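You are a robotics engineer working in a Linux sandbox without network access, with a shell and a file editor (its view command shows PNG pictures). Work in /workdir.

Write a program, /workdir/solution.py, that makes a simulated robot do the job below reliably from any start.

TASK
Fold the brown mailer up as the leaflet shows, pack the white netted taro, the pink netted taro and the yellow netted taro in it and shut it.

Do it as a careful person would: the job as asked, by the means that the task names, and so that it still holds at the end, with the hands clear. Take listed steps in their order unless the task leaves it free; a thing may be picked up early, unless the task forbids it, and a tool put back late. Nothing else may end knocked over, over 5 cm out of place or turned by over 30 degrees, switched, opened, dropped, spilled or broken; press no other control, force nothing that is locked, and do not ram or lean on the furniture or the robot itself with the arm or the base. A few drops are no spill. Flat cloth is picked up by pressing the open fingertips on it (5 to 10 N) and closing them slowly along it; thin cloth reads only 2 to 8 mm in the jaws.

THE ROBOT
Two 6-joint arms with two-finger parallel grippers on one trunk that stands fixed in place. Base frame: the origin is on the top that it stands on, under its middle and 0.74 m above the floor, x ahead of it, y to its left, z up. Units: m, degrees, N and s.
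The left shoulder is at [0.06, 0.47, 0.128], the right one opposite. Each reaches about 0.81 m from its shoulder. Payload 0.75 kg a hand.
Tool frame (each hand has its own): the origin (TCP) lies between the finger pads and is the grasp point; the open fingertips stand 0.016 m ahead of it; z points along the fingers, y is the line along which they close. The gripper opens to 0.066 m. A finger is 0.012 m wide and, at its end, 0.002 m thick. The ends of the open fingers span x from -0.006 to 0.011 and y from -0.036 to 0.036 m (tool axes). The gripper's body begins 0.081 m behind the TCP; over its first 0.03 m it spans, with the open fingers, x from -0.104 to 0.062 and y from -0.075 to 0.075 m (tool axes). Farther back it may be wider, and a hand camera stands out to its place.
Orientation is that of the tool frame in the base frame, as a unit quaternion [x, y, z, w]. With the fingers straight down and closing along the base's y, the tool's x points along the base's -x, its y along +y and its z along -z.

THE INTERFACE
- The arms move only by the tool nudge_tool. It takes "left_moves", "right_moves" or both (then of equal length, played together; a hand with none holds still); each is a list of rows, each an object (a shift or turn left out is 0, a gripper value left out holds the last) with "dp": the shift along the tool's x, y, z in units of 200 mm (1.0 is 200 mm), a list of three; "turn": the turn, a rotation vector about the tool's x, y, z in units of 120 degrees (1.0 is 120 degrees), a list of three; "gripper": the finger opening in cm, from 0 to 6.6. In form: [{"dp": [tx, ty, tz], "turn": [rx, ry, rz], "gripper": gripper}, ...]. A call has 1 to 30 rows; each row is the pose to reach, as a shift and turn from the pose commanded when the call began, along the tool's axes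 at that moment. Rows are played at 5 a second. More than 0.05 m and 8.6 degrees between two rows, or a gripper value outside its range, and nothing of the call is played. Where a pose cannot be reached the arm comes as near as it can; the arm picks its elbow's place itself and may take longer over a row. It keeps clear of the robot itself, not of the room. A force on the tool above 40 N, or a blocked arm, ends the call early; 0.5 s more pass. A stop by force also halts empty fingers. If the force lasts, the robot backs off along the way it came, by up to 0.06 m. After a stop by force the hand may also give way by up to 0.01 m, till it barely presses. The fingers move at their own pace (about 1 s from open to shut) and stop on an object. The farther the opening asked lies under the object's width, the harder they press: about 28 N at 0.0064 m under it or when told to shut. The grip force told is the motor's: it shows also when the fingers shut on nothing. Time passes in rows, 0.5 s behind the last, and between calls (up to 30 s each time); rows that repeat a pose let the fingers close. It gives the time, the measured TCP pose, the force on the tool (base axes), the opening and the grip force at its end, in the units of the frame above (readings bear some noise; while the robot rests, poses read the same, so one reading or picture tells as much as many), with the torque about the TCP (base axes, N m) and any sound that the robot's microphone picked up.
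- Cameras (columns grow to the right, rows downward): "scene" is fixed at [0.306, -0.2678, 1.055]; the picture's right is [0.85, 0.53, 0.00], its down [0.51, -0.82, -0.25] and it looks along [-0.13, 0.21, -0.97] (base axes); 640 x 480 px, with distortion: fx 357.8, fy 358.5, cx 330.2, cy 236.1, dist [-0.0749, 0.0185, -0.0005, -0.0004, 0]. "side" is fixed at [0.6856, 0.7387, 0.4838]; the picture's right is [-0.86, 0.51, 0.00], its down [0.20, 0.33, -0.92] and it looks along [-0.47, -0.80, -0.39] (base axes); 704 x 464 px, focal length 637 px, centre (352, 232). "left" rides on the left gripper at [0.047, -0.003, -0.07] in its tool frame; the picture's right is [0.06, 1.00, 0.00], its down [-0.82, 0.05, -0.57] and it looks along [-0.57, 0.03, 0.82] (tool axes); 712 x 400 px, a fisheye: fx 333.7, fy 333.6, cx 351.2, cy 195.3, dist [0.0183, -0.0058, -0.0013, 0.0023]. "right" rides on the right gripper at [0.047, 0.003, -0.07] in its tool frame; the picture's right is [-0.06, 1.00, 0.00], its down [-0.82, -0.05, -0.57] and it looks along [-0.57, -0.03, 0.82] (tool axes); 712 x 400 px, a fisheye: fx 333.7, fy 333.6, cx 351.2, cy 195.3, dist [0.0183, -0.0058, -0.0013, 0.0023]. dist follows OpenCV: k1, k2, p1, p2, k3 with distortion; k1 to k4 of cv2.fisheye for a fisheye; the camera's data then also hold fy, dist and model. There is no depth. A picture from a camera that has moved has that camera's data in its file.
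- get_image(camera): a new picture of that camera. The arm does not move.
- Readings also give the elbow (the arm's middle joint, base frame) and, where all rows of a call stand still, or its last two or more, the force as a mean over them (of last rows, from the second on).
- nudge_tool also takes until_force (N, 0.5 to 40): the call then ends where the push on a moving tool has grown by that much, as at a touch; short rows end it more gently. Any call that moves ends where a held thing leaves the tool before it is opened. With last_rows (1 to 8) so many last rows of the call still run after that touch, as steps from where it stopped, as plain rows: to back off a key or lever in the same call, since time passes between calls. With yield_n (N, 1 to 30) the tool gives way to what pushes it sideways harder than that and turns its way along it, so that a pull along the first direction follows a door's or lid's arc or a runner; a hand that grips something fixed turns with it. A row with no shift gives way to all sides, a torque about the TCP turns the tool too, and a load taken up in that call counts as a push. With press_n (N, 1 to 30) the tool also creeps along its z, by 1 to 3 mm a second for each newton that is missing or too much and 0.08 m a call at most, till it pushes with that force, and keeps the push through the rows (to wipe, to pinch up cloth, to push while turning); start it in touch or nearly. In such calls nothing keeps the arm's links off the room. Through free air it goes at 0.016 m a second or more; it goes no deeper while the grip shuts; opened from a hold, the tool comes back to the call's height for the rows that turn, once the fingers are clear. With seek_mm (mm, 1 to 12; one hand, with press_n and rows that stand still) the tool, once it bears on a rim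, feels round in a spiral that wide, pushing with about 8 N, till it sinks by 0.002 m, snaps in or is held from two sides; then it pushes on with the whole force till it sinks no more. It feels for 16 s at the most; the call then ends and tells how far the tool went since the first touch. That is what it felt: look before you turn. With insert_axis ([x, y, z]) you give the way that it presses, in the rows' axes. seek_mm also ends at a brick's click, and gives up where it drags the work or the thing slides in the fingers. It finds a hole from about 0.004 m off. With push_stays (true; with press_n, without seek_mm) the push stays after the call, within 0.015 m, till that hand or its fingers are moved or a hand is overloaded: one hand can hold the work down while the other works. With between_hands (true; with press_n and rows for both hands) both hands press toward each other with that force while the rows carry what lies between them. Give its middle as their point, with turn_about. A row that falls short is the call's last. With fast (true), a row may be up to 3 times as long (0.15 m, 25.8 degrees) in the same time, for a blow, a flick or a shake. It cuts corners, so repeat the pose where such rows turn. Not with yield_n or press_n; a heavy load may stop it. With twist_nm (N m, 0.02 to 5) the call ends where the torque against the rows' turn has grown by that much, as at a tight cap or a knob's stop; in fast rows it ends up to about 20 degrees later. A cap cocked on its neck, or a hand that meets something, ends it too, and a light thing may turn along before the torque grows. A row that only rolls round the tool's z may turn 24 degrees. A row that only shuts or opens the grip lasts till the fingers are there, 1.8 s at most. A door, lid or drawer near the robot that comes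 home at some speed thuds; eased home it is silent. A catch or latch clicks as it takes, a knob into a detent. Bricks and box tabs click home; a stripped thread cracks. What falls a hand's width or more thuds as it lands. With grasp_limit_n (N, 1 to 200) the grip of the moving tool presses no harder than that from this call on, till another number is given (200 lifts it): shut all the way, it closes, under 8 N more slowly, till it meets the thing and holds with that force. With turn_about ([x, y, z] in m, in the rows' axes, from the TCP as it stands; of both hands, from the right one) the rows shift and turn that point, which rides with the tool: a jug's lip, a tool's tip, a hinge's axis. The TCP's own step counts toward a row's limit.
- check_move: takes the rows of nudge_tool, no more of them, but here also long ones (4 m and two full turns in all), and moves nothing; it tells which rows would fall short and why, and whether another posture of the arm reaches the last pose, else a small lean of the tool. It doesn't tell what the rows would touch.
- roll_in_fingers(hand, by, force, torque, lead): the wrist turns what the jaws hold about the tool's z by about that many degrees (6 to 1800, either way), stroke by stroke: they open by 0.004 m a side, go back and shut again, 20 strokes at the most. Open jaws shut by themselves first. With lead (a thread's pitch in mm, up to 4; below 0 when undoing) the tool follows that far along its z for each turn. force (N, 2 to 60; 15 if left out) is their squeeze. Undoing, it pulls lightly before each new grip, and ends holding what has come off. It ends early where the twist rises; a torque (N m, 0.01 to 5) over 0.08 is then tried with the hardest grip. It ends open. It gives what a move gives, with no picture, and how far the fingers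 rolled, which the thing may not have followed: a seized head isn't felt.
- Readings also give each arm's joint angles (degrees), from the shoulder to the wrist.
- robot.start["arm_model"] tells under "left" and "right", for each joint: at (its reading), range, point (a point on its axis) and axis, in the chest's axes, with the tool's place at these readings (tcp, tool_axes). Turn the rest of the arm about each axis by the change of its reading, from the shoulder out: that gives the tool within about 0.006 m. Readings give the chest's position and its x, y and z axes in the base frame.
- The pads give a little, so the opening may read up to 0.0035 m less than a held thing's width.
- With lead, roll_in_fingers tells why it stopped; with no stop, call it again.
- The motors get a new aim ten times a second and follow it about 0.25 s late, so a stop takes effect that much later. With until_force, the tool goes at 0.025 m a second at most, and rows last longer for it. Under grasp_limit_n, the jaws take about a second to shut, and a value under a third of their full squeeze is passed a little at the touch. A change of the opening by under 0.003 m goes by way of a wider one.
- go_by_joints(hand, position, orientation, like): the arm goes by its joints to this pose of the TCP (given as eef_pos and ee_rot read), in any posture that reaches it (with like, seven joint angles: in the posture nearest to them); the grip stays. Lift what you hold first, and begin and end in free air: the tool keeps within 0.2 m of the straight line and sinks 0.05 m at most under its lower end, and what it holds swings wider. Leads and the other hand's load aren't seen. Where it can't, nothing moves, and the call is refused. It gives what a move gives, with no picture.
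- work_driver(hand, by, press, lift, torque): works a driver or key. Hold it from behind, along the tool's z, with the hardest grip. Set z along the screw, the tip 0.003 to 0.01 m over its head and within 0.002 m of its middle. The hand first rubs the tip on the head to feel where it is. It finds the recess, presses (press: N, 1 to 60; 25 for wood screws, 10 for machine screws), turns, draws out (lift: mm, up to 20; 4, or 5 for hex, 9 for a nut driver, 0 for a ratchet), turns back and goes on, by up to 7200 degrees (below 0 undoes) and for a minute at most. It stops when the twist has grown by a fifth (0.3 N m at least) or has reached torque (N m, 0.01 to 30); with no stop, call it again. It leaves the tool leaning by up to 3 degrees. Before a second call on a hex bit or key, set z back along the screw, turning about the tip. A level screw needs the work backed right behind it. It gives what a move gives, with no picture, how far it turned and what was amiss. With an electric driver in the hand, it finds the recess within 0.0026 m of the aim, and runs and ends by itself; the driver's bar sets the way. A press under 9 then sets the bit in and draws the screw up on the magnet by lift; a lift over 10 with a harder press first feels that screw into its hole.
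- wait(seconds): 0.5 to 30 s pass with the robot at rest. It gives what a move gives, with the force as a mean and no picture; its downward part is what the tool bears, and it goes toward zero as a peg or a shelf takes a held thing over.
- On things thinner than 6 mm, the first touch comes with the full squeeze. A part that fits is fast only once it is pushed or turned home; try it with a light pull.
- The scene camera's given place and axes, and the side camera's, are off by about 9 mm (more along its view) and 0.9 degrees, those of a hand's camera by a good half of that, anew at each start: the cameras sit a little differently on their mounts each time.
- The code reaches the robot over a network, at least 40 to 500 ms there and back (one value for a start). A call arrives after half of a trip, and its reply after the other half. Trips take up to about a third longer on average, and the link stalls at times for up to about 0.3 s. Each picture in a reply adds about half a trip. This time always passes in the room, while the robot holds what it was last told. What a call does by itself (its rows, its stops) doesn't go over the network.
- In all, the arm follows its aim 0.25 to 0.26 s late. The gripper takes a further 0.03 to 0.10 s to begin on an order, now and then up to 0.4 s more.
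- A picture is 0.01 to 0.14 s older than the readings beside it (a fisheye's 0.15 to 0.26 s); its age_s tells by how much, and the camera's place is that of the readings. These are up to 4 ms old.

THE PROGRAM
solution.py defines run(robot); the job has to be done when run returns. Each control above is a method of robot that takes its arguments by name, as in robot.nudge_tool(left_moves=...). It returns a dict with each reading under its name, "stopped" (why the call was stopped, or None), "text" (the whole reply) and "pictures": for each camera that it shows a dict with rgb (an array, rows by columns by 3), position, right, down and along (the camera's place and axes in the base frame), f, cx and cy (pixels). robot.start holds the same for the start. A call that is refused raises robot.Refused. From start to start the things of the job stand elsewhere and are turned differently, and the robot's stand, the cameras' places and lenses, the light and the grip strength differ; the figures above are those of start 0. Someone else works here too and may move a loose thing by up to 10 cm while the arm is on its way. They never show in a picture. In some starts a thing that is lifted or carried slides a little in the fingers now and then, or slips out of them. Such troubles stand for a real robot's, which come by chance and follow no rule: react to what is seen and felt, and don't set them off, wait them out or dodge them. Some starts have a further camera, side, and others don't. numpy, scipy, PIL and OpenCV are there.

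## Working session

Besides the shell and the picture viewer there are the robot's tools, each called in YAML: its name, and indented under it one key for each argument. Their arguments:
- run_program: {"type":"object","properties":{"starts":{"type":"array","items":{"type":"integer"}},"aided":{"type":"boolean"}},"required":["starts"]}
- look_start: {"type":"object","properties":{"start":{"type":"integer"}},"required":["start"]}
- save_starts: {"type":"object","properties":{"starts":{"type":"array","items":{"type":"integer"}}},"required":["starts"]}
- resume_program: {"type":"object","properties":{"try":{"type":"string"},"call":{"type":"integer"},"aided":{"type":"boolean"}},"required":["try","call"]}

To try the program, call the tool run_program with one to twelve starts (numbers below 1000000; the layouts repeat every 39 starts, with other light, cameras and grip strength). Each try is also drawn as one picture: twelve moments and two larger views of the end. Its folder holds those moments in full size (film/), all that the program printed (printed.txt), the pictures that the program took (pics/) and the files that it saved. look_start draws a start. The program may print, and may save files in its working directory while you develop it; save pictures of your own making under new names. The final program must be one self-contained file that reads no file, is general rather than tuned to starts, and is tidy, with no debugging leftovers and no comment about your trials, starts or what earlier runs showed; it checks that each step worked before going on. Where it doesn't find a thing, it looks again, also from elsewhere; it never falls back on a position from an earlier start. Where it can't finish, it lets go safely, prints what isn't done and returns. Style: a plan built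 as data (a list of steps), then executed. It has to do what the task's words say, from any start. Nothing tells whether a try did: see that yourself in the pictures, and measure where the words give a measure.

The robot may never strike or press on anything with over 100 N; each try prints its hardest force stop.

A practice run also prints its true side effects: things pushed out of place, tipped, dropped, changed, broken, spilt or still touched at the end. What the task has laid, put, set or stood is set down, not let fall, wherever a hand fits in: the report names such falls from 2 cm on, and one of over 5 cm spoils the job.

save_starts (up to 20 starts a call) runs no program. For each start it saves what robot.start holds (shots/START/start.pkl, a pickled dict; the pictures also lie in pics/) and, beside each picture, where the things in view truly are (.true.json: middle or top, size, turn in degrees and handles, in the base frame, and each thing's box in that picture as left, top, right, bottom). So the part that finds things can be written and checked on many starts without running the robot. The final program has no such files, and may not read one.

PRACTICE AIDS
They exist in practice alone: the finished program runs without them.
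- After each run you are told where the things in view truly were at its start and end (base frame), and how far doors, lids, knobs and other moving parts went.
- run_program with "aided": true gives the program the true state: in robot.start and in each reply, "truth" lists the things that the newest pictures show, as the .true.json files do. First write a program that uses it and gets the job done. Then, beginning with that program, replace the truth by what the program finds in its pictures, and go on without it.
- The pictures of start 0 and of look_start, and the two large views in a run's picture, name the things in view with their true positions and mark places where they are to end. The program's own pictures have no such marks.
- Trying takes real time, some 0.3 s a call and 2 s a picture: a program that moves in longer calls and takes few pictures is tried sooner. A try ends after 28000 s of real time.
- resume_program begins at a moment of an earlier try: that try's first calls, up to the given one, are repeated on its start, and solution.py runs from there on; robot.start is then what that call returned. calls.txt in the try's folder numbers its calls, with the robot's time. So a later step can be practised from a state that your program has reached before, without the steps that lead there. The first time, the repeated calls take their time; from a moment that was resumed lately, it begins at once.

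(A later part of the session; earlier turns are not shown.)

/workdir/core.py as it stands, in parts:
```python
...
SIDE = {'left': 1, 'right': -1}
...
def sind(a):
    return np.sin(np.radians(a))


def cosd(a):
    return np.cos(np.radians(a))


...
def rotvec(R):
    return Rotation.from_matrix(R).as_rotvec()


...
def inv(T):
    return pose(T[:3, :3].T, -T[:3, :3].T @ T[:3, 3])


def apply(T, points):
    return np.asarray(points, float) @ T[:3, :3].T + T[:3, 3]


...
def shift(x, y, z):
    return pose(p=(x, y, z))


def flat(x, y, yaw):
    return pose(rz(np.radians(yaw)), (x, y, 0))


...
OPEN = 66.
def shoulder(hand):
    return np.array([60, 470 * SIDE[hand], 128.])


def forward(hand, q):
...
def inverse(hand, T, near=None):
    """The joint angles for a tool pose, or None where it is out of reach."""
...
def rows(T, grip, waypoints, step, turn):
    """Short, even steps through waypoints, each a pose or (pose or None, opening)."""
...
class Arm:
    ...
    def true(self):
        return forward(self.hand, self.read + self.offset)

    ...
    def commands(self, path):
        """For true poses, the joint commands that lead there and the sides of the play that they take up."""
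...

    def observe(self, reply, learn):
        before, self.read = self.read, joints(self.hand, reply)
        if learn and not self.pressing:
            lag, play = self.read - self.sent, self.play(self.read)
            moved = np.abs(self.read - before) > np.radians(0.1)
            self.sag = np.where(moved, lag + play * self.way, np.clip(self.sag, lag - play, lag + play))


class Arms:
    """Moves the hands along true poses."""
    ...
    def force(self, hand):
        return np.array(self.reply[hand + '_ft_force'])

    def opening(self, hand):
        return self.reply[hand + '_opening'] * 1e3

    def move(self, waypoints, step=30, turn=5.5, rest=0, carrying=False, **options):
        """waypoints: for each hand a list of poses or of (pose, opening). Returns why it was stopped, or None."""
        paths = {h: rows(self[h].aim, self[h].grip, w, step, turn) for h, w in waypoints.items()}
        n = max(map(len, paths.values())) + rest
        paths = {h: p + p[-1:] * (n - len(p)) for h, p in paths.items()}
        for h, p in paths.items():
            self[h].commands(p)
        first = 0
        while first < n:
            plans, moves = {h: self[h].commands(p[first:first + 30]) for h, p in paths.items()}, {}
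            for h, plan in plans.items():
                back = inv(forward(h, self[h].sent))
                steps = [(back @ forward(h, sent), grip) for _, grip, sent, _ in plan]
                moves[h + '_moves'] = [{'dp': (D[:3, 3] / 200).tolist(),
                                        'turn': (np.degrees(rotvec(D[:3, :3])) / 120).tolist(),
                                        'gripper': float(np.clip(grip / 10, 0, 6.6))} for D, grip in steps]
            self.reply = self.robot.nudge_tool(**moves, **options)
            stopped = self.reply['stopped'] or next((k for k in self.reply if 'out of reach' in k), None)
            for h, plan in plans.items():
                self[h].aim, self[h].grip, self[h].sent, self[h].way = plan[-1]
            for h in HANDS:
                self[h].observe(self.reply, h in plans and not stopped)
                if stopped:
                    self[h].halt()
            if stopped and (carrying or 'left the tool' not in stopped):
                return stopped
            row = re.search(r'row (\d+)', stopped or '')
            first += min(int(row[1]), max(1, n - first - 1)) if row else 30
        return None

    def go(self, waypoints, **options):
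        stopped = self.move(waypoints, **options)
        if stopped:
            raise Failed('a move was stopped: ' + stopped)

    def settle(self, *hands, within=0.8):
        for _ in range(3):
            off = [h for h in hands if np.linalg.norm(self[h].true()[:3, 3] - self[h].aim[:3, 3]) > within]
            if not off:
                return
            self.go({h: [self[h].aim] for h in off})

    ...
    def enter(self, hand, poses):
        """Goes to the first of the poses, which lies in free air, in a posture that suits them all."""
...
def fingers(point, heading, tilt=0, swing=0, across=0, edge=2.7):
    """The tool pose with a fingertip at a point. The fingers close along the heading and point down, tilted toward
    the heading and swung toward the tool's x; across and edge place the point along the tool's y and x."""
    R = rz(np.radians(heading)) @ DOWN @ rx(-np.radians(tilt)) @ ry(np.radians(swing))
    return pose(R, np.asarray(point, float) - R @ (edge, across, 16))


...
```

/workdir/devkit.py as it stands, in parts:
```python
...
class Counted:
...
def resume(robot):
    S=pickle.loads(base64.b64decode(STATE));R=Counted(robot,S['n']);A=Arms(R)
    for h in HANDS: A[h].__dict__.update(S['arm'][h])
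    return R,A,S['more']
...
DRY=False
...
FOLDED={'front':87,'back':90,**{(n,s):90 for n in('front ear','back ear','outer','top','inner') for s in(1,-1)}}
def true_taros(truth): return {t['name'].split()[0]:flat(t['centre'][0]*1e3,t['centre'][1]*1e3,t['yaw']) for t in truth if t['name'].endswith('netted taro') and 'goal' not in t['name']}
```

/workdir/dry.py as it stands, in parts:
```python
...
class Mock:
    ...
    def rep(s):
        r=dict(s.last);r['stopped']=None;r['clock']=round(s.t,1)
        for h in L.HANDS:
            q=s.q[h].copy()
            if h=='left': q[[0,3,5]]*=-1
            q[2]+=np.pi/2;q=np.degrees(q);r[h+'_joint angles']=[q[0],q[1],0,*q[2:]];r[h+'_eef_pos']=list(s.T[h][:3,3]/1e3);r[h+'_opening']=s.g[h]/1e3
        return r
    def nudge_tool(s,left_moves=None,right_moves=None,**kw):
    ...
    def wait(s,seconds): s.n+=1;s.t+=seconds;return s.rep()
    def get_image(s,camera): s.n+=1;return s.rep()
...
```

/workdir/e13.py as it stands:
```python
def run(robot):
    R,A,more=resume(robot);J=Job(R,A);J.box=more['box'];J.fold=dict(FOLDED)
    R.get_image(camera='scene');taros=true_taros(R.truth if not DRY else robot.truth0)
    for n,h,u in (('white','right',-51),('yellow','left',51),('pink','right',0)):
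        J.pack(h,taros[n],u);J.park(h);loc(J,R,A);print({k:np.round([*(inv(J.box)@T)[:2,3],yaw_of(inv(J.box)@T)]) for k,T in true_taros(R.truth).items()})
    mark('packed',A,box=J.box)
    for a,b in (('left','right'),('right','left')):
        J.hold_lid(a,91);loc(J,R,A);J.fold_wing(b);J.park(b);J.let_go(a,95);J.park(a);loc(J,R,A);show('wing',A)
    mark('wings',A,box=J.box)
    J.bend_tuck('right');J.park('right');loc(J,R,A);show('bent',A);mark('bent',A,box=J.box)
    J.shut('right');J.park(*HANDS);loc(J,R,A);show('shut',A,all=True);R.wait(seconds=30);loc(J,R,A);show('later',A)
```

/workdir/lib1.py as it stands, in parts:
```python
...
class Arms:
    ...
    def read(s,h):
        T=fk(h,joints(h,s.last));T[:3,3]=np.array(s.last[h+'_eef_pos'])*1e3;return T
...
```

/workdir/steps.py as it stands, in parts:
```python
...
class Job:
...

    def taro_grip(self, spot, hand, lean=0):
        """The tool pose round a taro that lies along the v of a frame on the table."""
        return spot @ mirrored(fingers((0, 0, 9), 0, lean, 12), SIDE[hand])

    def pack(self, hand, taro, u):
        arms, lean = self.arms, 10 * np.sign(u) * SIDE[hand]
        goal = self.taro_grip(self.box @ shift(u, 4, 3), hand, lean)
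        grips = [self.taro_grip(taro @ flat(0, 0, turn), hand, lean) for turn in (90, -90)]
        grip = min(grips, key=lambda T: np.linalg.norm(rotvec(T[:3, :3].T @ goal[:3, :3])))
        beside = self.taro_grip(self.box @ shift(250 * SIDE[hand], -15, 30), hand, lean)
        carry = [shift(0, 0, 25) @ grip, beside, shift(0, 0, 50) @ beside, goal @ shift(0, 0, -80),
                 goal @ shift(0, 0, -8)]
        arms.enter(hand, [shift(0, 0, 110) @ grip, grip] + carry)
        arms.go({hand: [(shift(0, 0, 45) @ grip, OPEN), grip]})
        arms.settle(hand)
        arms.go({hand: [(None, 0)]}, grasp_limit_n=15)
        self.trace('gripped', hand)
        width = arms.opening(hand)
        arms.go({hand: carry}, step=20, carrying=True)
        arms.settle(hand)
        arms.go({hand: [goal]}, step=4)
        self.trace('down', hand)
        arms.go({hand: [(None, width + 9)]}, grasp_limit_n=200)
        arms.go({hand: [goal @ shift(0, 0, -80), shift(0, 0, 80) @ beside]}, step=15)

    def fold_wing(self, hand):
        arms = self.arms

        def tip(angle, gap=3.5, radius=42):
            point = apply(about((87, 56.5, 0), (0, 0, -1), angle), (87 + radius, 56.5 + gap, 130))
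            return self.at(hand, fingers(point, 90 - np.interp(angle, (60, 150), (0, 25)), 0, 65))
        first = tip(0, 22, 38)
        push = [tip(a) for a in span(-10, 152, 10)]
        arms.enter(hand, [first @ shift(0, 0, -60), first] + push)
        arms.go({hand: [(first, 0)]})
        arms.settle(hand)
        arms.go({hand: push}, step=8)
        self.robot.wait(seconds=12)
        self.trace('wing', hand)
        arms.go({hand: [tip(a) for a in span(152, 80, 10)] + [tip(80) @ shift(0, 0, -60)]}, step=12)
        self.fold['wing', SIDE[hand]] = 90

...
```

```bash
cd /workdir; cat runs/030_start6/printed.txt | tail -20; tail -12 runs/030_start6/calls.txt; ls runs/030_start6/ runs/030_start6/film; cat dry.py; cat mk.py; cat mo.py
```

```text
Traceback (most recent call last):
  File "solution.py", line 663, in run
    J.pack(h,taros[n],u);J.park(h);loc(J,R,A);print({k:np.round([*(inv(J.box)@T)[:2,3],yaw_of(inv(J.box)@T)]) for k,T in true_taros(R.truth).items()})
    ~~~~~~^^^^^^^^^^^^^^
  File "solution.py", line 508, in pack
    arms.settle(hand)
    ~~~~~~~~~~~^^^^^^
  File "solution.py", line 260, in settle
    self.go({h: [self[h].aim] for h in off})
    ~~~~~~~^^^^^^^^^^^^^^^^^^^^^^^^^^^^^^^^^
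  File "solution.py", line 253, in go
    raise Failed('a move was stopped: ' + stopped)
<run_path>.Failed: a move was stopped: stopped in row 1 (right hand): the arm was blocked (arm near the robot's body); the commanded pose is now the measured one
260 500.8 s get_image
261 509.6 s wait
262 510.8 s nudge_tool
263 511.9 s nudge_tool
264 514.0 s nudge_tool
265 514.2 s get_image
266 544.9 s wait
267 545.0 s get_image
268 545.2 s get_image
269 547.1 s nudge_tool
270 548.8 s nudge_tool
271 549.7 s nudge_tool
runs/030_start6/:
calls.txt
film
film.png
pics
printed.txt
solution.py

runs/030_start6/film:
00_467s.png
01_467s.png
02_493s.png
03_493s.png
04_545s.png
05_545s.png
06_545s.png
07_545s.png
08_545s.png
09_545s.png
10_550s.png
11_550s.png
"""dry run of solution.py on a kinematic mock: catches joint limits, table and hand-hand clearance"""
import base64,sys,pickle,numpy as np,runpy,io,contextlib,os
from dev import truth,start
import lib1 as L
def cloud(g):
    P=[]
    def box(x,y,z,n=3):
        for a in np.linspace(*x,n):
            for b in np.linspace(*y,n):
                for c in np.linspace(*z,n): P.append((a,b,c))
    box((-104,-61),(-21,21),(-125,-85),3)   # housing
    box((-61,-25),(-21,21),(-115,-90),2)
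    box((-22,28),(-max(68,42+g/2),max(68,42+g/2)),(-112,-81),5)
    box((35,62),(-16,16),(-90,-66),3)       # camera
    box((-25,25),(-30,30),(-200,-112),4)
    for s in(-1,1):
        for z in np.linspace(0,-80,9):
            k=(16-z)/70
            for x in(-2.3-11*min(k,1),7.7+20*min(k,1)):
                for t in(0,2+22*k): P.append((x,s*(g/2+t),z))
    return np.array(P)
import cv2,functools
@functools.lru_cache(None)
def _dense():
    P=[]
    for x,y,z in (((-104,-61),(-21,21),(-125,-85)),((-61,-25),(-21,21),(-115,-90)),((-14,18),(-75,75),(-112,-81)),((35,62),(-16,16),(-90,-66)),((-25,25),(-30,30),(-260,-112))):
        P.append(np.stack(np.meshgrid(*[np.linspace(a,b,int((b-a)/9)+2) for a,b in (x,y,z)]),-1).reshape(-1,3))
    return np.vstack(P)
def dense(g): return _dense()
class Mock:
    class Refused(Exception): pass
    def __init__(s,n,rep=None,dq=None):
        s.start=dict(rep or start(n));s.start.setdefault('truth',list(truth(n).values()));s.last=dict(s.start);s.n=0;s.dq=dq
        s.q={h:L.joints(h,s.start) for h in L.HANDS};s.g={h:s.start[h+'_opening']*1e3 for h in L.HANDS};s.t=s.start['clock']
        s.T={h:L.fk(h,s.q[h]) for h in L.HANDS}
        for h in L.HANDS: s.T[h][:3,3]=np.array(s.start[h+'_eef_pos'])*1e3
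    def rep(s):
        r=dict(s.last);r['stopped']=None;r['clock']=round(s.t,1)
        for h in L.HANDS:
            q=s.q[h].copy()
            if h=='left': q[[0,3,5]]*=-1
            q[2]+=np.pi/2;q=np.degrees(q);r[h+'_joint angles']=[q[0],q[1],0,*q[2:]];r[h+'_eef_pos']=list(s.T[h][:3,3]/1e3);r[h+'_opening']=s.g[h]/1e3
        return r
    def nudge_tool(s,left_moves=None,right_moves=None,**kw):
        s.n+=1;M={h:m for h,m in(('left',left_moves),('right',right_moves)) if m};T0=dict(s.T);worst=1e9;low=1e9;hits=set()
        for i in range(len(next(iter(M.values())))):
            for h,m in M.items():
                r=m[i];T=T0[h]@L.pose(L.spin(np.radians(np.array(r.get('turn',[0,0,0]))*120)),np.array(r.get('dp',[0,0,0]))*200)
                D=L.inv(s.T[h])@T
                if not kw.get('fast') and(np.linalg.norm(D[:3,3])>50 or np.degrees(np.linalg.norm(L.rotvec(D[:3,:3])))>(24 if abs(D[2,2])>0.99999 else 8.6)): print('!! row too long',s.n,i,h,file=sys.stderr)
                s.T[h]=T;q=L.ik(h,T,s.q[h])
                if np.abs(q-s.q[h]).max()>0.5: print('!! joint jump',s.n,i,h,np.round(np.degrees(q)),file=sys.stderr)
                s.q[h]=q;s.g[h]=r.get('gripper',s.g[h]/10)*10
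            C={h:L.app(L.fk(h,s.q[h]+(s.dq[h] if s.dq else 0)),cloud(s.g[h])) for h in L.HANDS}
            worst=min(worst,np.sqrt(((C['left'][:,None]-C['right'][None])**2).sum(-1).min()))
            for h in M: low=min(low,C[h][:-72,2].min())
            J=G['Job'].last
            if J is not None and J.box is not None:
                PP=G['panel_poses'](J.fold)
                for h in M:
                    D=L.app(L.fk(h,s.q[h]+(s.dq[h] if s.dq else 0)),dense(s.g[h]))
                    for name,T in PP.items():
                        P=L.app(L.inv(J.box@T),D);o=np.array(G['PANELS'][name][3],np.float32);m=(np.abs(P[:,2]-1.5)<6)&(P[:,0]>o[:,0].min())&(P[:,0]<o[:,0].max())&(P[:,1]>o[:,1].min())&(P[:,1]<o[:,1].max())
                        if any(cv2.pointPolygonTest(o,(float(p[0]),float(p[1])),False)>=0 for p in P[m]): hits.add((h,name))
            s.t+=.2
        s.t+=.6
        if worst<18 or low<10: print(f'!! call {s.n}: hands {worst:.0f} mm apart, body {low:.0f} mm over table',file=sys.stderr)
        if hits: print(f'!! call {s.n}: body meets',hits,file=sys.stderr)
        if V: print(s.n,{h:np.round(np.degrees(s.q[h])).astype(int).tolist() for h in M},round(worst),round(low),file=sys.stderr)
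        return s.rep()
    def go_by_joints(s,hand,position,orientation,like):
        s.n+=1;s.T[hand]=L.pose(L.Rotation.from_quat(orientation).as_matrix(),np.array(position)*1e3);s.q[hand]=L.ik(hand,s.T[hand],L.joints(hand,{hand+'_joint angles':like}));print('jump',hand,np.round(np.degrees(s.q[hand])),file=sys.stderr) if V else 0;s.t+=3;return s.rep()
    def wait(s,seconds): s.n+=1;s.t+=seconds;return s.rep()
    def get_image(s,camera): s.n+=1;return s.rep()
V='-v' in sys.argv
if __name__=='__main__':
    n=int(sys.argv[1]) if len(sys.argv)>1 and sys.argv[1].isdigit() else 6
    src=open('/workdir/solution.py').read();os.makedirs('/tmp/dry',exist_ok=True);os.chdir('/tmp/dry')
    G={};exec(compile(src,'solution.py','exec'),G);G['DRY']=True
    S=pickle.loads(base64.b64decode(G['STATE'])) if 'STATE' in G else None
    m=Mock(n,S and S['reply'],L.dq6() if n==6 else None)
    if S:
        m.n=S['n']
        for h in L.HANDS: m.q[h]=S['arm'][h]['sent'];m.T[h]=L.fk(h,m.q[h]);S['arm'][h]['read']=m.q[h];S['arm'][h]['sag']=np.zeros(6)
        G['STATE']=base64.b64encode(pickle.dumps(S))
    m.truth0=list(truth(n).values())
    G['Arm'].play=lambda s,q:np.zeros(6)
    with contextlib.redirect_stdout(io.StringIO() if '-p' not in sys.argv else sys.stdout): G['run'](m)
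    print('dry ok',m.n,'calls',round(m.t),'s')
"""mk.py exp.py [RUN MARK [START]]: builds solution.py, embedding a saved state"""
import sys,glob,base64,pickle,os,subprocess
parts=[p for p in ('core.py','model.py','see.py','steps.py','devkit.py') if os.path.exists(p)]
src=''.join(open(p).read() for p in parts);n='6'
if len(sys.argv)>3:
    run=sorted(glob.glob(f'runs/{int(sys.argv[2]):03d}_start'+(sys.argv[4] if len(sys.argv)>4 else '*')))[0];b=open(f'{run}/mark_{sys.argv[3]}.pkl','rb').read()
    src+=f"STATE={base64.b64encode(b)!r}\n";print('resume',run.split('/')[1],'call',pickle.loads(b)['n'])
open('solution.py','w').write(src+open(sys.argv[1]).read())
import sys,glob,cv2,numpy as np,os
# montage of a run's own pictures: mo.py run [cols] [filter] [first] [last]
run=sorted(glob.glob(f'/workdir/runs/{int(sys.argv[1]):03d}_*'))[0]
cols=int(sys.argv[2]) if len(sys.argv)>2 else 2
flt=sys.argv[3] if len(sys.argv)>3 else ''
fs=[f for f in sorted(glob.glob(run+'/pics/*.png')) if not os.path.basename(f).startswith('000') and any(k in os.path.basename(f) for k in flt.split(','))]
a=int(sys.argv[4]) if len(sys.argv)>4 else 0
b=int(sys.argv[5]) if len(sys.argv)>5 else 9999
fs=[f for f in fs if a<=int(os.path.basename(f).split('_')[0])<=b]
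W=min(712,2000//cols);H=int(W*0.62)
ims=[]
for f in fs:
    im=cv2.imread(f); k=min(W/im.shape[1],H/im.shape[0]); im=cv2.resize(im,None,fx=k,fy=k,interpolation=cv2.INTER_AREA)
    o=np.zeros((H,W,3),np.uint8); o[:im.shape[0],:im.shape[1]]=im[:H,:W]; cv2.putText(o,os.path.basename(f)[:-4],(5,20),0,0.6,(0,255,255),2); ims.append(o)
while len(ims)%cols: ims.append(np.zeros((H,W,3),np.uint8))
cv2.imwrite('/workdir/v/a.png',np.vstack([np.hstack(ims[i:i+cols]) for i in range(0,len(ims),cols)]))
```

View /workdir/runs/030_start6/film.png

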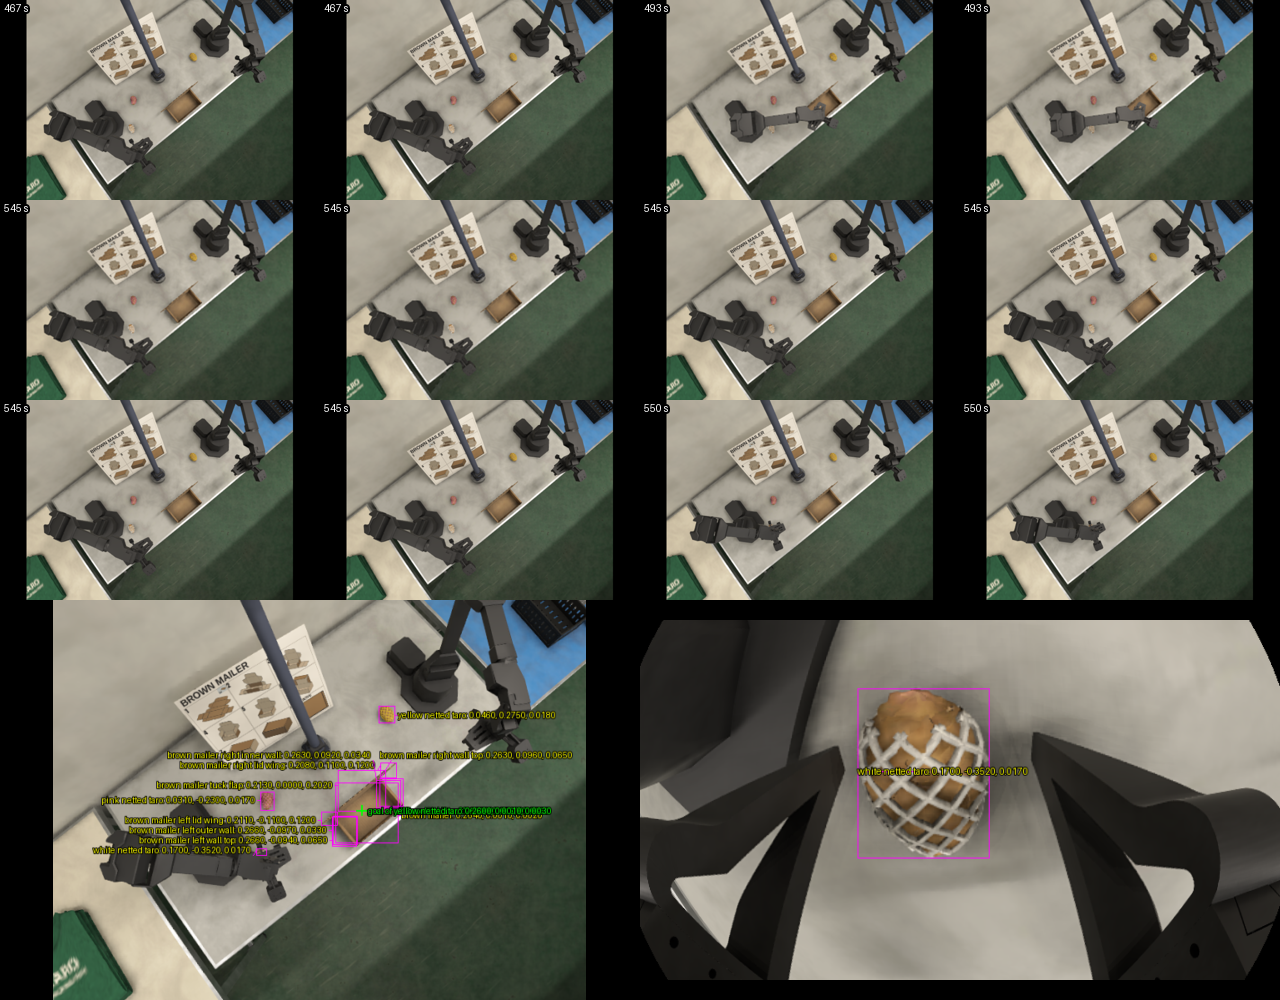

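```bash
cd /workdir; cat > e14.py <<'EOF'
def ask(R,A,h,poses):
    back=inv(forward(h,A[h].sent));rows_=[]
    for T in poses:
        D=back@T;rows_.append({'dp':(D[:3,3]/200).tolist(),'turn':(np.degrees(rotvec(D[:3,:3]))/120).tolist(),'gripper':6.6})
    return R.check_move(**{h+'_moves':rows_})
def run(robot):
    R=Counted(robot);A=Arms(R);J=Job(R,A)
    h='right'
    for hd,sw in ((90,12),(90,-12),(270,12)):
        T=[fingers((170,-352,z),hd,0,sw) for z in (150,100,50,9)]
        o=ask(R,A,h,T);print(hd,sw,o['text'][:900]);print([k for k in o])
EOF
python mk.py e14.py; grep -n "check_move" -r *.py | grep -v solution | head
```

```text
e14.py:5:    return R.check_move(**{h+'_moves':rows_})
lib0.py:69:    return A.r.check_move(**a)['text']
```

run_program:
  starts: [6]
  aided: true

```text
start 6: the program ran to its end; ended at 1 s after 3 calls; force stops 0; side effects: none; picture: runs/031_start6/film.png
truly, at the start (base frame, m): brown mailer middle [0.242, -0.009, 0.002], turned 87.0 degrees; white netted taro middle [0.17, -0.352, 0.017], turned 163.0 degrees; brown mailer inside top [0.238, -0.009, 0.003], turned 87.0 degrees; pink netted taro middle [0.031, -0.23, 0.017], turned 146.0 degrees; yellow netted taro middle [0.046, 0.275, 0.018], turned 176.0 degrees; brown mailer front wall middle [0.329, -0.014, 0.002], turned to 0.0 degrees (shut 90.0, open 0.0); brown mailer left front ear middle [0.321, -0.134, 0.002], turned to -0.0 degrees (shut 90.0, open 0.0); brown mailer right front ear middle [0.335, 0.105, 0.002], turned to -0.0 degrees (shut 90.0, open 0.0); brown mailer back wall middle [0.154, -0.004, 0.002], turned to -0.0 degrees (shut 90.0, open 0.0); brown mailer left outer wall middle [0.234, -0.139, 0.002], turned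 to -0.0 degrees (shut 90.0, open 0.0); brown mailer right outer wall middle [0.249, 0.12, 0.002], turned to -0.0 degrees (shut 90.0, open 0.0); brown mailer left wall top middle [0.232, -0.174, 0.002], turned to 0.0 degrees (shut 90.0, open 0.0); brown mailer right wall top middle [0.251, 0.155, 0.002], turned to 0.0 degrees (shut 90.0, open 0.0); brown mailer left back ear middle [0.148, -0.124, 0.002], turned to 0.0 degrees (shut 90.0, open 0.0); brown mailer right back ear middle [0.162, 0.115, 0.002], turned to 0.0 degrees (shut 90.0, open 0.0); brown mailer left inner wall middle [0.23, -0.208, 0.002], turned to 0.0 degrees (shut 90.0, open 0.0)
truly, at the end (base frame, m): brown mailer middle [0.242, -0.009, 0.002], turned 87.0 degrees; white netted taro middle [0.17, -0.352, 0.017], turned 163.0 degrees; brown mailer inside top [0.238, -0.009, 0.003], turned 87.0 degrees; pink netted taro middle [0.031, -0.23, 0.017], turned 146.0 degrees; yellow netted taro middle [0.046, 0.275, 0.018], turned 176.0 degrees; brown mailer front wall middle [0.329, -0.014, 0.002], turned to 0.0 degrees (shut 90.0, open 0.0); brown mailer left front ear middle [0.321, -0.134, 0.002], turned to -0.0 degrees (shut 90.0, open 0.0); brown mailer right front ear middle [0.335, 0.105, 0.002], turned to -0.0 degrees (shut 90.0, open 0.0); brown mailer back wall middle [0.154, -0.004, 0.002], turned to -0.0 degrees (shut 90.0, open 0.0); brown mailer left outer wall middle [0.234, -0.139, 0.002], turned to -0.0 degrees (shut 90.0, open 0.0); brown mailer right outer wall middle [0.249, 0.12, 0.002], turned to -0.0 degrees (shut 90.0, open 0.0); brown mailer left wall top middle [0.232, -0.174, 0.002], turned to 0.0 degrees (shut 90.0, open 0.0); brown mailer right wall top middle [0.251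, 0.155, 0.002], turned to 0.0 degrees (shut 90.0, open 0.0); brown mailer left back ear middle [0.148, -0.124, 0.002], turned to 0.0 degrees (shut 90.0, open 0.0); brown mailer right back ear middle [0.162, 0.115, 0.002], turned to 0.0 degrees (shut 90.0, open 0.0); brown mailer left inner wall middle [0.23, -0.208, 0.002], turned to 0.0 degrees (shut 90.0, open 0.0)
truly, parts that move: brown mailer front wall turns from 90 (shut) to 0 (open) degrees: 0 at the start, 0 to 0 on the way, 0 at the end; brown mailer left front ear turns from 90 (shut) to 0 (open) degrees: -0 at the start, -0 to -0 on the way, -0 at the end; brown mailer right front ear turns from 90 (shut) to 0 (open) degrees: -0 at the start, -0 to -0 on the way, -0 at the end; brown mailer back wall turns from 90 (shut) to 0 (open) degrees: -0 at the start, -0 to -0 on the way, -0 at the end; brown mailer left outer wall turns from 90 (shut) to 0 (open) degrees: -0 at the start, -0 to -0 on the way, -0 at the end; brown mailer right outer wall turns from 90 (shut) to 0 (open) degrees: -0 at the start, -0 to -0 on the way, -0 at the end; brown mailer left wall top turns from 90 (shut) to 0 (open) degrees: 0 at the start, 0 to 0 on the way, 0 at the end; brown mailer right wall top turns from 90 (shut) to 0 (open) degrees: 0 at the start, 0 to 0 on the way, 0 at the end
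90 12 every row is in reach
['stopped', 'text', 'every row is in reach', 'truth', 'pictures']
90 -12 right hand would fall short: row 3, 4 (row 3: the arm would meet the robot's body; short by 0.004 m and 0.0 degrees; no clear posture reaches the last pose from here; it does with the tool turned by [-29.0, 0.0, -7.0] degrees about the base axes)
['stopped', 'text', 'right hand would fall short', 'truth', 'pictures']
270 12 right hand would fall short: row 3, 4 (row 3: the arm would meet the robot's body; short by 0.006 m and 0.0 degrees; no clear posture reaches the last pose from here; it does with the tool turned by [-29.0, 0.0, -7.0] degrees about the base axes)
['stopped', 'text', 'right hand would fall short', 'truth', 'pictures']
```

```bash
cd /workdir; cat > e14.py <<'EOF'
def ask(R,A,h,poses):
    back=inv(forward(h,A[h].sent));rows_=[]
    for T in poses:
        D=back@T;rows_.append({'dp':(D[:3,3]/200).tolist(),'turn':(np.degrees(rotvec(D[:3,:3]))/120).tolist(),'gripper':6.6})
    return R.check_move(**{h+'_moves':rows_})
def run(robot):
    R=Counted(robot);A=Arms(R);J=Job(R,A)
    h='right';rng=np.random.default_rng(0);out=[]
    for i in range(260):
        az=rng.uniform(10,115);hd=rng.uniform(20,160)+(180 if i%5==4 else 0);sw=rng.uniform(-15,45)*(-1 if i%5==4 else 1);ti=rng.uniform(-10,10);z=rng.choice([9,9,9,40,100])
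        T=[fingers((60+r*cosd(az),-470+r*sind(az),z),hd,ti,sw) for r in np.arange(244,66,-6)]
        try: o=ask(R,A,h,T)
        except Exception as e: print(e);continue
        out.append((T,o['text']))
    pickle.dump(out,open('guard.pkl','wb'))
EOF
python mk.py e14.py
```

```text
(no output)
```

run_program:
  starts: [6]
  aided: false

```text
start 6: the program ran to its end; ended at 43 s after 260 calls; force stops 0; side effects: none; picture: runs/032_start6/film.png
truly, at the start (base frame, m): brown mailer middle [0.242, -0.009, 0.002], turned 87.0 degrees; white netted taro middle [0.17, -0.352, 0.017], turned 163.0 degrees; brown mailer inside top [0.238, -0.009, 0.003], turned 87.0 degrees; pink netted taro middle [0.031, -0.23, 0.017], turned 146.0 degrees; yellow netted taro middle [0.046, 0.275, 0.018], turned 176.0 degrees; brown mailer front wall middle [0.329, -0.014, 0.002], turned to 0.0 degrees (shut 90.0, open 0.0); brown mailer left front ear middle [0.321, -0.134, 0.002], turned to -0.0 degrees (shut 90.0, open 0.0); brown mailer right front ear middle [0.335, 0.105, 0.002], turned to -0.0 degrees (shut 90.0, open 0.0); brown mailer back wall middle [0.154, -0.004, 0.002], turned to -0.0 degrees (shut 90.0, open 0.0); brown mailer left outer wall middle [0.234, -0.139, 0.002], turned to -0.0 degrees (shut 90.0, open 0.0); brown mailer right outer wall middle [0.249, 0.12, 0.002], turned to -0.0 degrees (shut 90.0, open 0.0); brown mailer left wall top middle [0.232, -0.174, 0.002], turned to 0.0 degrees (shut 90.0, open 0.0); brown mailer right wall top middle [0.251, 0.155, 0.002], turned to 0.0 degrees (shut 90.0, open 0.0); brown mailer left back ear middle [0.148, -0.124, 0.002], turned to 0.0 degrees (shut 90.0, open 0.0);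 brown mailer right back ear middle [0.162, 0.115, 0.002], turned to 0.0 degrees (shut 90.0, open 0.0); brown mailer left inner wall middle [0.23, -0.208, 0.002], turned to 0.0 degrees (shut 90.0, open 0.0)
truly, at the end (base frame, m): brown mailer middle [0.242, -0.009, 0.002], turned 87.0 degrees; white netted taro middle [0.17, -0.352, 0.017], turned 163.0 degrees; brown mailer inside top [0.238, -0.009, 0.003], turned 87.0 degrees; pink netted taro middle [0.031, -0.23, 0.017], turned 146.0 degrees; yellow netted taro middle [0.046, 0.275, 0.018], turned 176.0 degrees; brown mailer front wall middle [0.329, -0.014, 0.002], turned to 0.0 degrees (shut 90.0, open 0.0); brown mailer left front ear middle [0.321, -0.134, 0.002], turned to -0.0 degrees (shut 90.0, open 0.0); brown mailer right front ear middle [0.335, 0.105, 0.002], turned to -0.0 degrees (shut 90.0, open 0.0); brown mailer back wall middle [0.154, -0.004, 0.002], turned to -0.0 degrees (shut 90.0, open 0.0); brown mailer left outer wall middle [0.234, -0.139, 0.002], turned to -0.0 degrees (shut 90.0, open 0.0); brown mailer right outer wall middle [0.249, 0.12, 0.002], turned to -0.0 degrees (shut 90.0, open 0.0); brown mailer left wall top middle [0.232, -0.174, 0.002], turned to 0.0 degrees (shut 90.0, open 0.0); brown mailer right wall top middle [0.251, 0.155, 0.002], turned to 0.0 degrees (shut 90.0, open 0.0); brown mailer left back ear middle [0.148, -0.124, 0.002], turned to 0.0 degrees (shut 90.0, open 0.0); brown mailer right back ear middle [0.162, 0.115, 0.002], turned to 0.0 degrees (shut 90.0, open 0.0); brown mailer left inner wall middle [0.23, -0.208, 0.002], turned to 0.0 degrees (shut 90.0, open 0.0)
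truly, parts that move: brown mailer front wall turns from 90 (shut) to 0 (open) degrees: 0 at the start, 0 to 0 on the way, 0 at the end; brown mailer left front ear turns from 90 (shut) to 0 (open) degrees: -0 at the start, -0 to -0 on the way, -0 at the end; brown mailer right front ear turns from 90 (shut) to 0 (open) degrees: -0 at the start, -0 to -0 on the way, -0 at the end; brown mailer back wall turns from 90 (shut) to 0 (open) degrees: -0 at the start, -0 to -0 on the way, -0 at the end; brown mailer left outer wall turns from 90 (shut) to 0 (open) degrees: -0 at the start, -0 to -0 on the way, -0 at the end; brown mailer right outer wall turns from 90 (shut) to 0 (open) degrees: -0 at the start, -0 to -0 on the way, -0 at the end; brown mailer left wall top turns from 90 (shut) to 0 (open) degrees: 0 at the start, 0 to 0 on the way, 0 at the end; brown mailer right wall top turns from 90 (shut) to 0 (open) degrees: 0 at the start, 0 to 0 on the way, 0 at the end
```

```bash
cd /workdir; cat > g1.py <<'EOF'
import pickle,re,numpy as np,collections
exec(open('core.py').read())
D=pickle.load(open('runs/032_start6/guard.pkl','rb'))
c=collections.Counter();B=[];OK=[]
for T,t in D:
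    m=re.search(r'\(row (\d+): ([^;]*);',t)
    c[re.sub(r'[-\d.]+','#',m[2]) if m else t[:60]]+=1
    if m and 'body' in m[2] and int(m[1])>1: B.append((T[int(m[1])-2],T[int(m[1])-1]))
    OK+=T[:int(m[1])-1] if m else T
print(c,len(B),len(OK))
from scipy.optimize import least_squares
# hand: points with radii; base: vertical capsule
def clear(T,p):
    hx,hz,hr,ry_,rz_,rr,fr,top,cx,cz,cr,wr=p
    P=[(hx,0,hz,hr),(hx/2,0,hz,hr),(0,ry_,rz_,rr),(0,-ry_,rz_,rr),(0,35,0,fr),(0,-35,0,fr),(cx,0,cz,cr),(0,0,-150,wr),(0,0,-200,wr)]
    P=np.array(P);W=apply(T,P[:,:3])-(60,-470,0);d=np.hypot(np.hypot(W[:,0],W[:,1]),np.maximum(W[:,2]-top,0))-P[:,3]
    return d
p0=np.array([-80,-105,100,60,-95,90,100,128,50,-75,90,100.])
r=least_squares(lambda p:np.r_[[(clear(a,p).min()+clear(b,p).min())/2 for a,b in B],0.02*(p-p0)],p0,loss='soft_l1',f_scale=3)
print(np.round(r.x),np.round(np.percentile(r.fun[:len(B)],[0,5,25,50,75,95,100]),1),collections.Counter(int(clear(b,r.x).argmin()) for a,b in B))
for (a,b),e in zip(B,r.fun):
    if abs(e)>9: 
        q=inverse('right',b);print(np.round(e),np.round(b[:3,3]),np.round(np.degrees(q)),clear(b,r.x).argmin())
EOF
python g1.py | head -50
```

```text
Counter({"the arm would meet the robot's body": 225, 'joint # at its end (# is at the shoulder)': 21, 'every row is in reach': 14}) 223 4183
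[  -9. -156.  210.   35.  -47.  147.  115.   23.   50.  -75.   90.  100.] [-13.4  -7.7  -3.6   0.1   3.6  10.   32.4] Counter({3: 115, 5: 37, 2: 34, 0: 18, 4: 11, 1: 8})
-10.0 [  93. -329.   25.] [ 86. -14.  60.  -8.  58. 122.] 3
14.0 [  -1. -286.   25.] [122. -22.  67. -22.  37.  95.] 3
-13.0 [  80. -271.   20.] [ 48. -13.  70.  57.  46.  47.] 0
16.0 [ 121. -362.   50.] [59.  0. 49.  1. 82.  5.] 5
13.0 [ 188. -443.   55.] [ 11. -19.  58.   1.  69. -27.] 2
11.0 [ 135. -376.   54.] [ 40. -17.  58.   7.  73. -10.] 5
11.0 [ 187. -413.   51.] [ 5. -1. 50. 13. 79. 12.] 5
9.0 [ 177. -435.   52.] [ 14. -10.  54.   2.  76.  15.] 5
14.0 [ 128. -363.   53.] [ 47. -13.  56.   7.  74.  -4.] 5
12.0 [  15. -351.  112.] [ 50. -50.  68.  34.  84.  78.] 3
-11.0 [  19. -325.   19.] [69.  4. 57. 29. 68. 18.] 3
11.0 [  24. -309.   55.] [ 91. -25.  61.  12.  58.  92.] 3
10.0 [  14. -307.   55.] [ 98. -30.  64.   9.  52. 104.] 3
-12.0 [  72. -316.   22.] [ 57. -10.  62.  26.  59.  43.] 3
22.0 [ 115. -387.  115.] [ 26. -61.  64.  15.  81. 142.] 2
13.0 [ 187. -379.   56.] [  32.  -20.   57.    3.   65. -117.] 2
-10.0 [  58. -344.   21.] [75. -4. 57. 11. 67. 23.] 3
9.0 [ 156. -338.   25.] [ 50. -18.  62.   4.  51.  38.] 3
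9.0 [  58. -335.   55.] [ 89. -25.  60.   1.  66. -33.] 2
-13.0 [  29. -266.   19.] [59. -8. 70. 62. 49. 25.] 0
32.0 [  29. -346.  114.] [ 73. -59.  66.  20.  72. 138.] 3
```

```bash
cd /workdir; python - <<'EOF'
s=open('core.py').read()
s=s.replace('''                back = inv(forward(h, self[h].sent))
                steps = [(back @ forward(h, sent), grip) for _, grip, sent, _ in plan]
                moves[h + '_moves'] = [{'dp': (D[:3, 3] / 200).tolist(),
                                        'turn': (np.degrees(rotvec(D[:3, :3])) / 120).tolist(),
                                        'gripper': float(np.clip(grip / 10, 0, 6.6))} for D, grip in steps]
            self.reply = self.robot.nudge_tool(**moves, **options)
''','''                moves[h + '_moves'] = self[h].table(plan)
            self.reply = self.robot.nudge_tool(**moves, **options)
''')
s=s.replace('''    def observe(self, reply, learn):''','''    def table(self, plan):
        """The commands as rows for the robot."""
        back = inv(forward(self.hand, self.sent))
        steps = [(back @ forward(self.hand, sent), grip) for _, grip, sent, _ in plan]
        return [{'dp': (D[:3, 3] / 200).tolist(), 'turn': (np.degrees(rotvec(D[:3, :3])) / 120).tolist(),
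                 'gripper': float(np.clip(grip / 10, 0, 6.6))} for D, grip in steps]

    def observe(self, reply, learn):''')
s=s.replace('''    def settle(self, *hands''','''    def allows(self, hand, poses):
        """Whether the arm can go through these poses without meeting a limit or the robot itself."""
        arm = self[hand]
        try:
            plan = arm.commands(rows(arm.aim, arm.grip, poses, 60, 15))
            return 'short' not in self.robot.check_move(**{hand + '_moves': arm.table(plan[-30:])})['text']
        except (Failed, self.robot.Refused):
            return False

    def settle(self, *hands''')
open('core.py','w').write(s)
s=open('steps.py').read()
a=s.index('    def taro_grip');b=s.index('    def fold_wing')
s=s[:a]+'''    def pack(self, hand, taro, u):
        arms = self.arms
        for swing in (12, 25, 38):
            grip = taro_grip(taro @ flat(0, 0, -90), swing)
            toward = shoulder(hand) - grip[:3, 3]
            if arms.allows(hand, [shift(0, 0, 110) @ grip, shift(*toward[:2] * 12 / np.linalg.norm(toward[:2]), 0) @ grip]):
                break
        goal = taro_grip(self.box @ shift(u, 4, 3), min(swing, 28), 10 * np.sign(u))
        beside = taro_grip(self.box @ shift(165 * SIDE[hand], -15, 15), min(swing, 28))
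        carry = [shift(0, 0, 15) @ grip, beside, shift(0, 0, 68) @ beside, shift(0, 0, 80) @ goal, shift(0, 0, 8) @ goal]
        arms.enter(hand, [shift(0, 0, 110) @ grip, grip] + carry)
        arms.go({hand: [(shift(0, 0, 45) @ grip, OPEN), grip]})
        arms.settle(hand)
        arms.go({hand: [(None, 0)]}, grasp_limit_n=15)
        self.trace(f'gripped {swing}', hand)
        width = arms.opening(hand)
        arms.go({hand: carry}, step=20, carrying=True)
        arms.settle(hand)
        arms.go({hand: [goal]}, step=4)
        self.trace('down', hand)
        arms.go({hand: [(None, width + 9)]}, grasp_limit_n=200)
        arms.go({hand: [goal @ shift(0, 0, -80), shift(0, 0, 90) @ beside]}, step=15)

'''+s[b:]
s+='''

def taro_grip(spot, swing, lean=0):
    """The tool pose round a taro that lies along the v of a frame on the table."""
    return spot @ fingers((0, 0, 17), 0, lean, swing) @ shift(0, 0, 8)
'''
open('steps.py','w').write(s)
s=open('dry.py').read()
s=s.replace("    def wait(s,","    def check_move(s,**k): s.n+=1;return dict(s.rep(),text='every row is in reach')\n    def wait(s,")
open('dry.py','w').write(s)
EOF
python - <<'EOF'
exec(open('/workdir/core.py').read())
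np.set_printoptions(precision=2,suppress=True)
print(flat(0,0,90)@fingers((0,0,17),0,10,12)); print(flat(0,0,180)@flat(0,0,-90)@fingers((0,0,17),0,0,12))
EOF
python mk.py e13.py 29 folded; python dry.py 6
```

```text
[[-0.98  0.   -0.21  5.97]
 [-0.04  0.98  0.17 -2.62]
 [ 0.2   0.17 -0.96 31.86]
 [ 0.    0.    0.    1.  ]]
[[-0.98  0.   -0.21  5.97]
 [ 0.    1.    0.   -0.  ]
 [ 0.21  0.   -0.98 32.09]
 [ 0.    0.    0.    1.  ]]
resume 029_start6 call 267
dry ok 370 calls 758 s!! call 285: body meets {('left', ('wing', 1))}
!! call 296: body meets {('right', ('wing', -1))}
!! call 348: body meets {('right', 'tuck')}
!! call 362: body meets {('right', 'tuck')}
```

```bash
cd /workdir; python - <<'EOF'
s=open('steps.py').read()
s=s.replace("shift(165 * SIDE[hand], -15, 15)","shift(235 * SIDE[hand], -15, 15)")
s=s.replace("carry = [shift(0, 0, 15) @ grip, beside, shift(0, 0, 68) @ beside, shift(0, 0, 80) @ goal, shift(0, 0, 8) @ goal]",
"near = shift(0, -95 * SIDE[hand], 0) @ beside\n        carry = [shift(0, 0, 15) @ grip, beside, near, shift(0, 0, 65) @ near, shift(0, 0, 77) @ goal, shift(0, 0, 8) @ goal]")
open('steps.py','w').write(s)
EOF
python mk.py e13.py 29 folded; python dry.py 6
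```

```text
resume 029_start6 call 267
dry ok 371 calls 762 s!! call 349: body meets {('right', 'tuck')}
!! call 363: body meets {('right', 'tuck')}
```

resume_program:
  try: "029_start6"
  call: 267
  aided: true

```text
start 6: the program crashed; ended at 549 s after 4 calls; force stops 0; side effects: none; picture: runs/033_start6/film.png
truly, at the start (base frame, m): brown mailer middle [0.242, -0.009, 0.002], turned 87.0 degrees; white netted taro middle [0.17, -0.352, 0.017], turned 163.0 degrees; brown mailer inside top [0.238, -0.009, 0.003], turned 87.0 degrees; pink netted taro middle [0.031, -0.23, 0.017], turned 146.0 degrees; yellow netted taro middle [0.046, 0.275, 0.018], turned 176.0 degrees; brown mailer front wall middle [0.329, -0.014, 0.002], turned to 0.0 degrees (shut 90.0, open 0.0); brown mailer left front ear middle [0.321, -0.134, 0.002], turned to -0.0 degrees (shut 90.0, open 0.0); brown mailer right front ear middle [0.335, 0.105, 0.002], turned to -0.0 degrees (shut 90.0, open 0.0); brown mailer back wall middle [0.154, -0.004, 0.002], turned to -0.0 degrees (shut 90.0, open 0.0); brown mailer left outer wall middle [0.234, -0.139, 0.002], turned to -0.0 degrees (shut 90.0, open 0.0); brown mailer right outer wall middle [0.249, 0.12, 0.002], turned to -0.0 degrees (shut 90.0, open 0.0); brown mailer left wall top middle [0.232, -0.174, 0.002], turned to 0.0 degrees (shut 90.0, open 0.0); brown mailer right wall top middle [0.251, 0.155, 0.002], turned to 0.0 degrees (shut 90.0, open 0.0); brown mailer left back ear middle [0.148, -0.124, 0.002], turned to 0.0 degrees (shut 90.0, open 0.0); brown mailer right back ear middle [0.162, 0.115, 0.002], turned to 0.0 degrees (shut 90.0, open 0.0); brown mailer left inner wall middle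 [0.23, -0.208, 0.002], turned to 0.0 degrees (shut 90.0, open 0.0)
truly, at the end (base frame, m): brown mailer middle [0.264, 0.001, 0.002], turned 91.0 degrees; white netted taro middle [0.17, -0.352, 0.017], turned 163.0 degrees; brown mailer inside top [0.26, 0.001, 0.003], turned 91.0 degrees; pink netted taro middle [0.031, -0.23, 0.017], turned 146.0 degrees; yellow netted taro middle [0.046, 0.275, 0.018], turned 176.0 degrees; brown mailer left lid wing middle [0.211, -0.11, 0.12], turned to -1.3 degrees (shut 90.0, open 0.0); brown mailer right lid wing middle [0.208, 0.11, 0.12], turned to -0.5 degrees (shut 90.0, open 0.0); brown mailer left back ear middle [0.235, -0.095, 0.031], turned to 89.5 degrees (shut 90.0, open 0.0); brown mailer left wall top middle [0.266, -0.094, 0.065], turned to 87.3 degrees (shut 90.0, open 0.0); brown mailer left outer wall middle [0.266, -0.097, 0.033], turned to 89.6 degrees (shut 90.0, open 0.0); brown mailer right wall top middle [0.263, 0.096, 0.065], turned to 87.8 degrees (shut 90.0, open 0.0); brown mailer left inner wall middle [0.266, -0.09, 0.034], turned to 92.0 degrees (shut 90.0, open 0.0); brown mailer left front ear middle [0.299, -0.093, 0.033], turned to 89.5 degrees (shut 90.0, open 0.0); brown mailer right outer wall middle [0.263, 0.1, 0.033], turned to 89.6 degrees (shut 90.0, open 0.0); brown mailer right inner wall middle [0.263, 0.092, 0.034], turned to 91.5 degrees (shut 90.0, open 0.0); brown mailer tuck flap middle [0.213, 0.0, 0.202], turned to 0.3 degrees (shut 90.0, open 0.0)
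truly, parts that move: brown mailer front wall turns from 90 (shut) to 0 (open) degrees: 0 at the start, 0 to 0 on the way, 0 at the end; brown mailer left front ear turns from 90 (shut) to 0 (open) degrees: -0 at the start, -0 to 89.5 on the way, 89.5 at the end; brown mailer right front ear turns from 90 (shut) to 0 (open) degrees: -0 at the start, -0 to 89.5 on the way, 89.5 at the end; brown mailer back wall turns from 90 (shut) to 0 (open) degrees: -0 at the start, -0 to -0 on the way, -0 at the end; brown mailer left outer wall turns from 90 (shut) to 0 (open) degrees: -0 at the start, -0 to 89.6 on the way, 89.6 at the end; brown mailer right outer wall turns from 90 (shut) to 0 (open) degrees: -0 at the start, -0 to 89.6 on the way, 89.6 at the end; brown mailer left wall top turns from 90 (shut) to 0 (open) degrees: 0 at the start, 0 to 87.3 on the way, 87.3 at the end; brown mailer right wall top turns from 90 (shut) to 0 (open) degrees: 0 at the start, 0 to 87.8 on the way, 87.8 at the end
Traceback (most recent call last):
  File "solution.py", line 679, in run
    J.pack(h,taros[n],u);J.park(h);loc(J,R,A);print({k:np.round([*(inv(J.box)@T)[:2,3],yaw_of(inv(J.box)@T)]) for k,T in true_taros(R.truth).items()})
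    ~~~~~~^^^^^^^^^^^^^^
  File "solution.py", line 518, in pack
    arms.go({hand: [(shift(0, 0, 45) @ grip, OPEN), grip]})
    ~~~~~~~^^^^^^^^^^^^^^^^^^^^^^^^^^^^^^^^^^^^^^^^^^^^^^^^
  File "solution.py", line 256, in go
    raise Failed('a move was stopped: ' + stopped)
<run_path>.Failed: a move was stopped: stopped in row 5 (right hand): the arm was blocked (arm near the robot's body); the commanded pose is now the measured one
```

```bash
cd /workdir; cat > e15.py <<'EOF'
def run(robot):
    R,A,more=resume(robot);J=Job(R,A);J.box=more['box'];J.fold=dict(FOLDED)
    R.get_image(camera='scene');taros=true_taros(R.truth if not DRY else robot.truth0)
    h='right'
    for sw,m in ((12,0),(25,0),(38,0)):
        grip=taro_grip(taros['white']@flat(0,0,-90),sw);t=shoulder(h)-grip[:3,3];t=t[:2]/np.linalg.norm(t[:2])
        A.enter(h,[shift(0,0,110)@grip,grip])
        print(sw,[A.allows(h,[shift(*t*d,0)@grip]) for d in (0,10,20,30,40,50,60)])
        for z in (60,40,20,10,0):
            s=A.move({h:[shift(0,0,z)@grip]})
            print(z,s,np.round(A[h].true()[:3,3]-(shift(0,0,z)@grip)[:3,3]),A.force(h),np.round(np.degrees(A[h].read)))
            if s: print(A.reply['text'][:600]);R.get_image(camera='side');R.get_image(camera='right');R.get_image(camera='left');break
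        A.go({h:[shift(30,0,110)@grip]})
EOF
python mk.py e15.py 29 folded; python dry.py 6
```

```text
resume 029_start6 call 267
dry ok 310 calls 534 s
```

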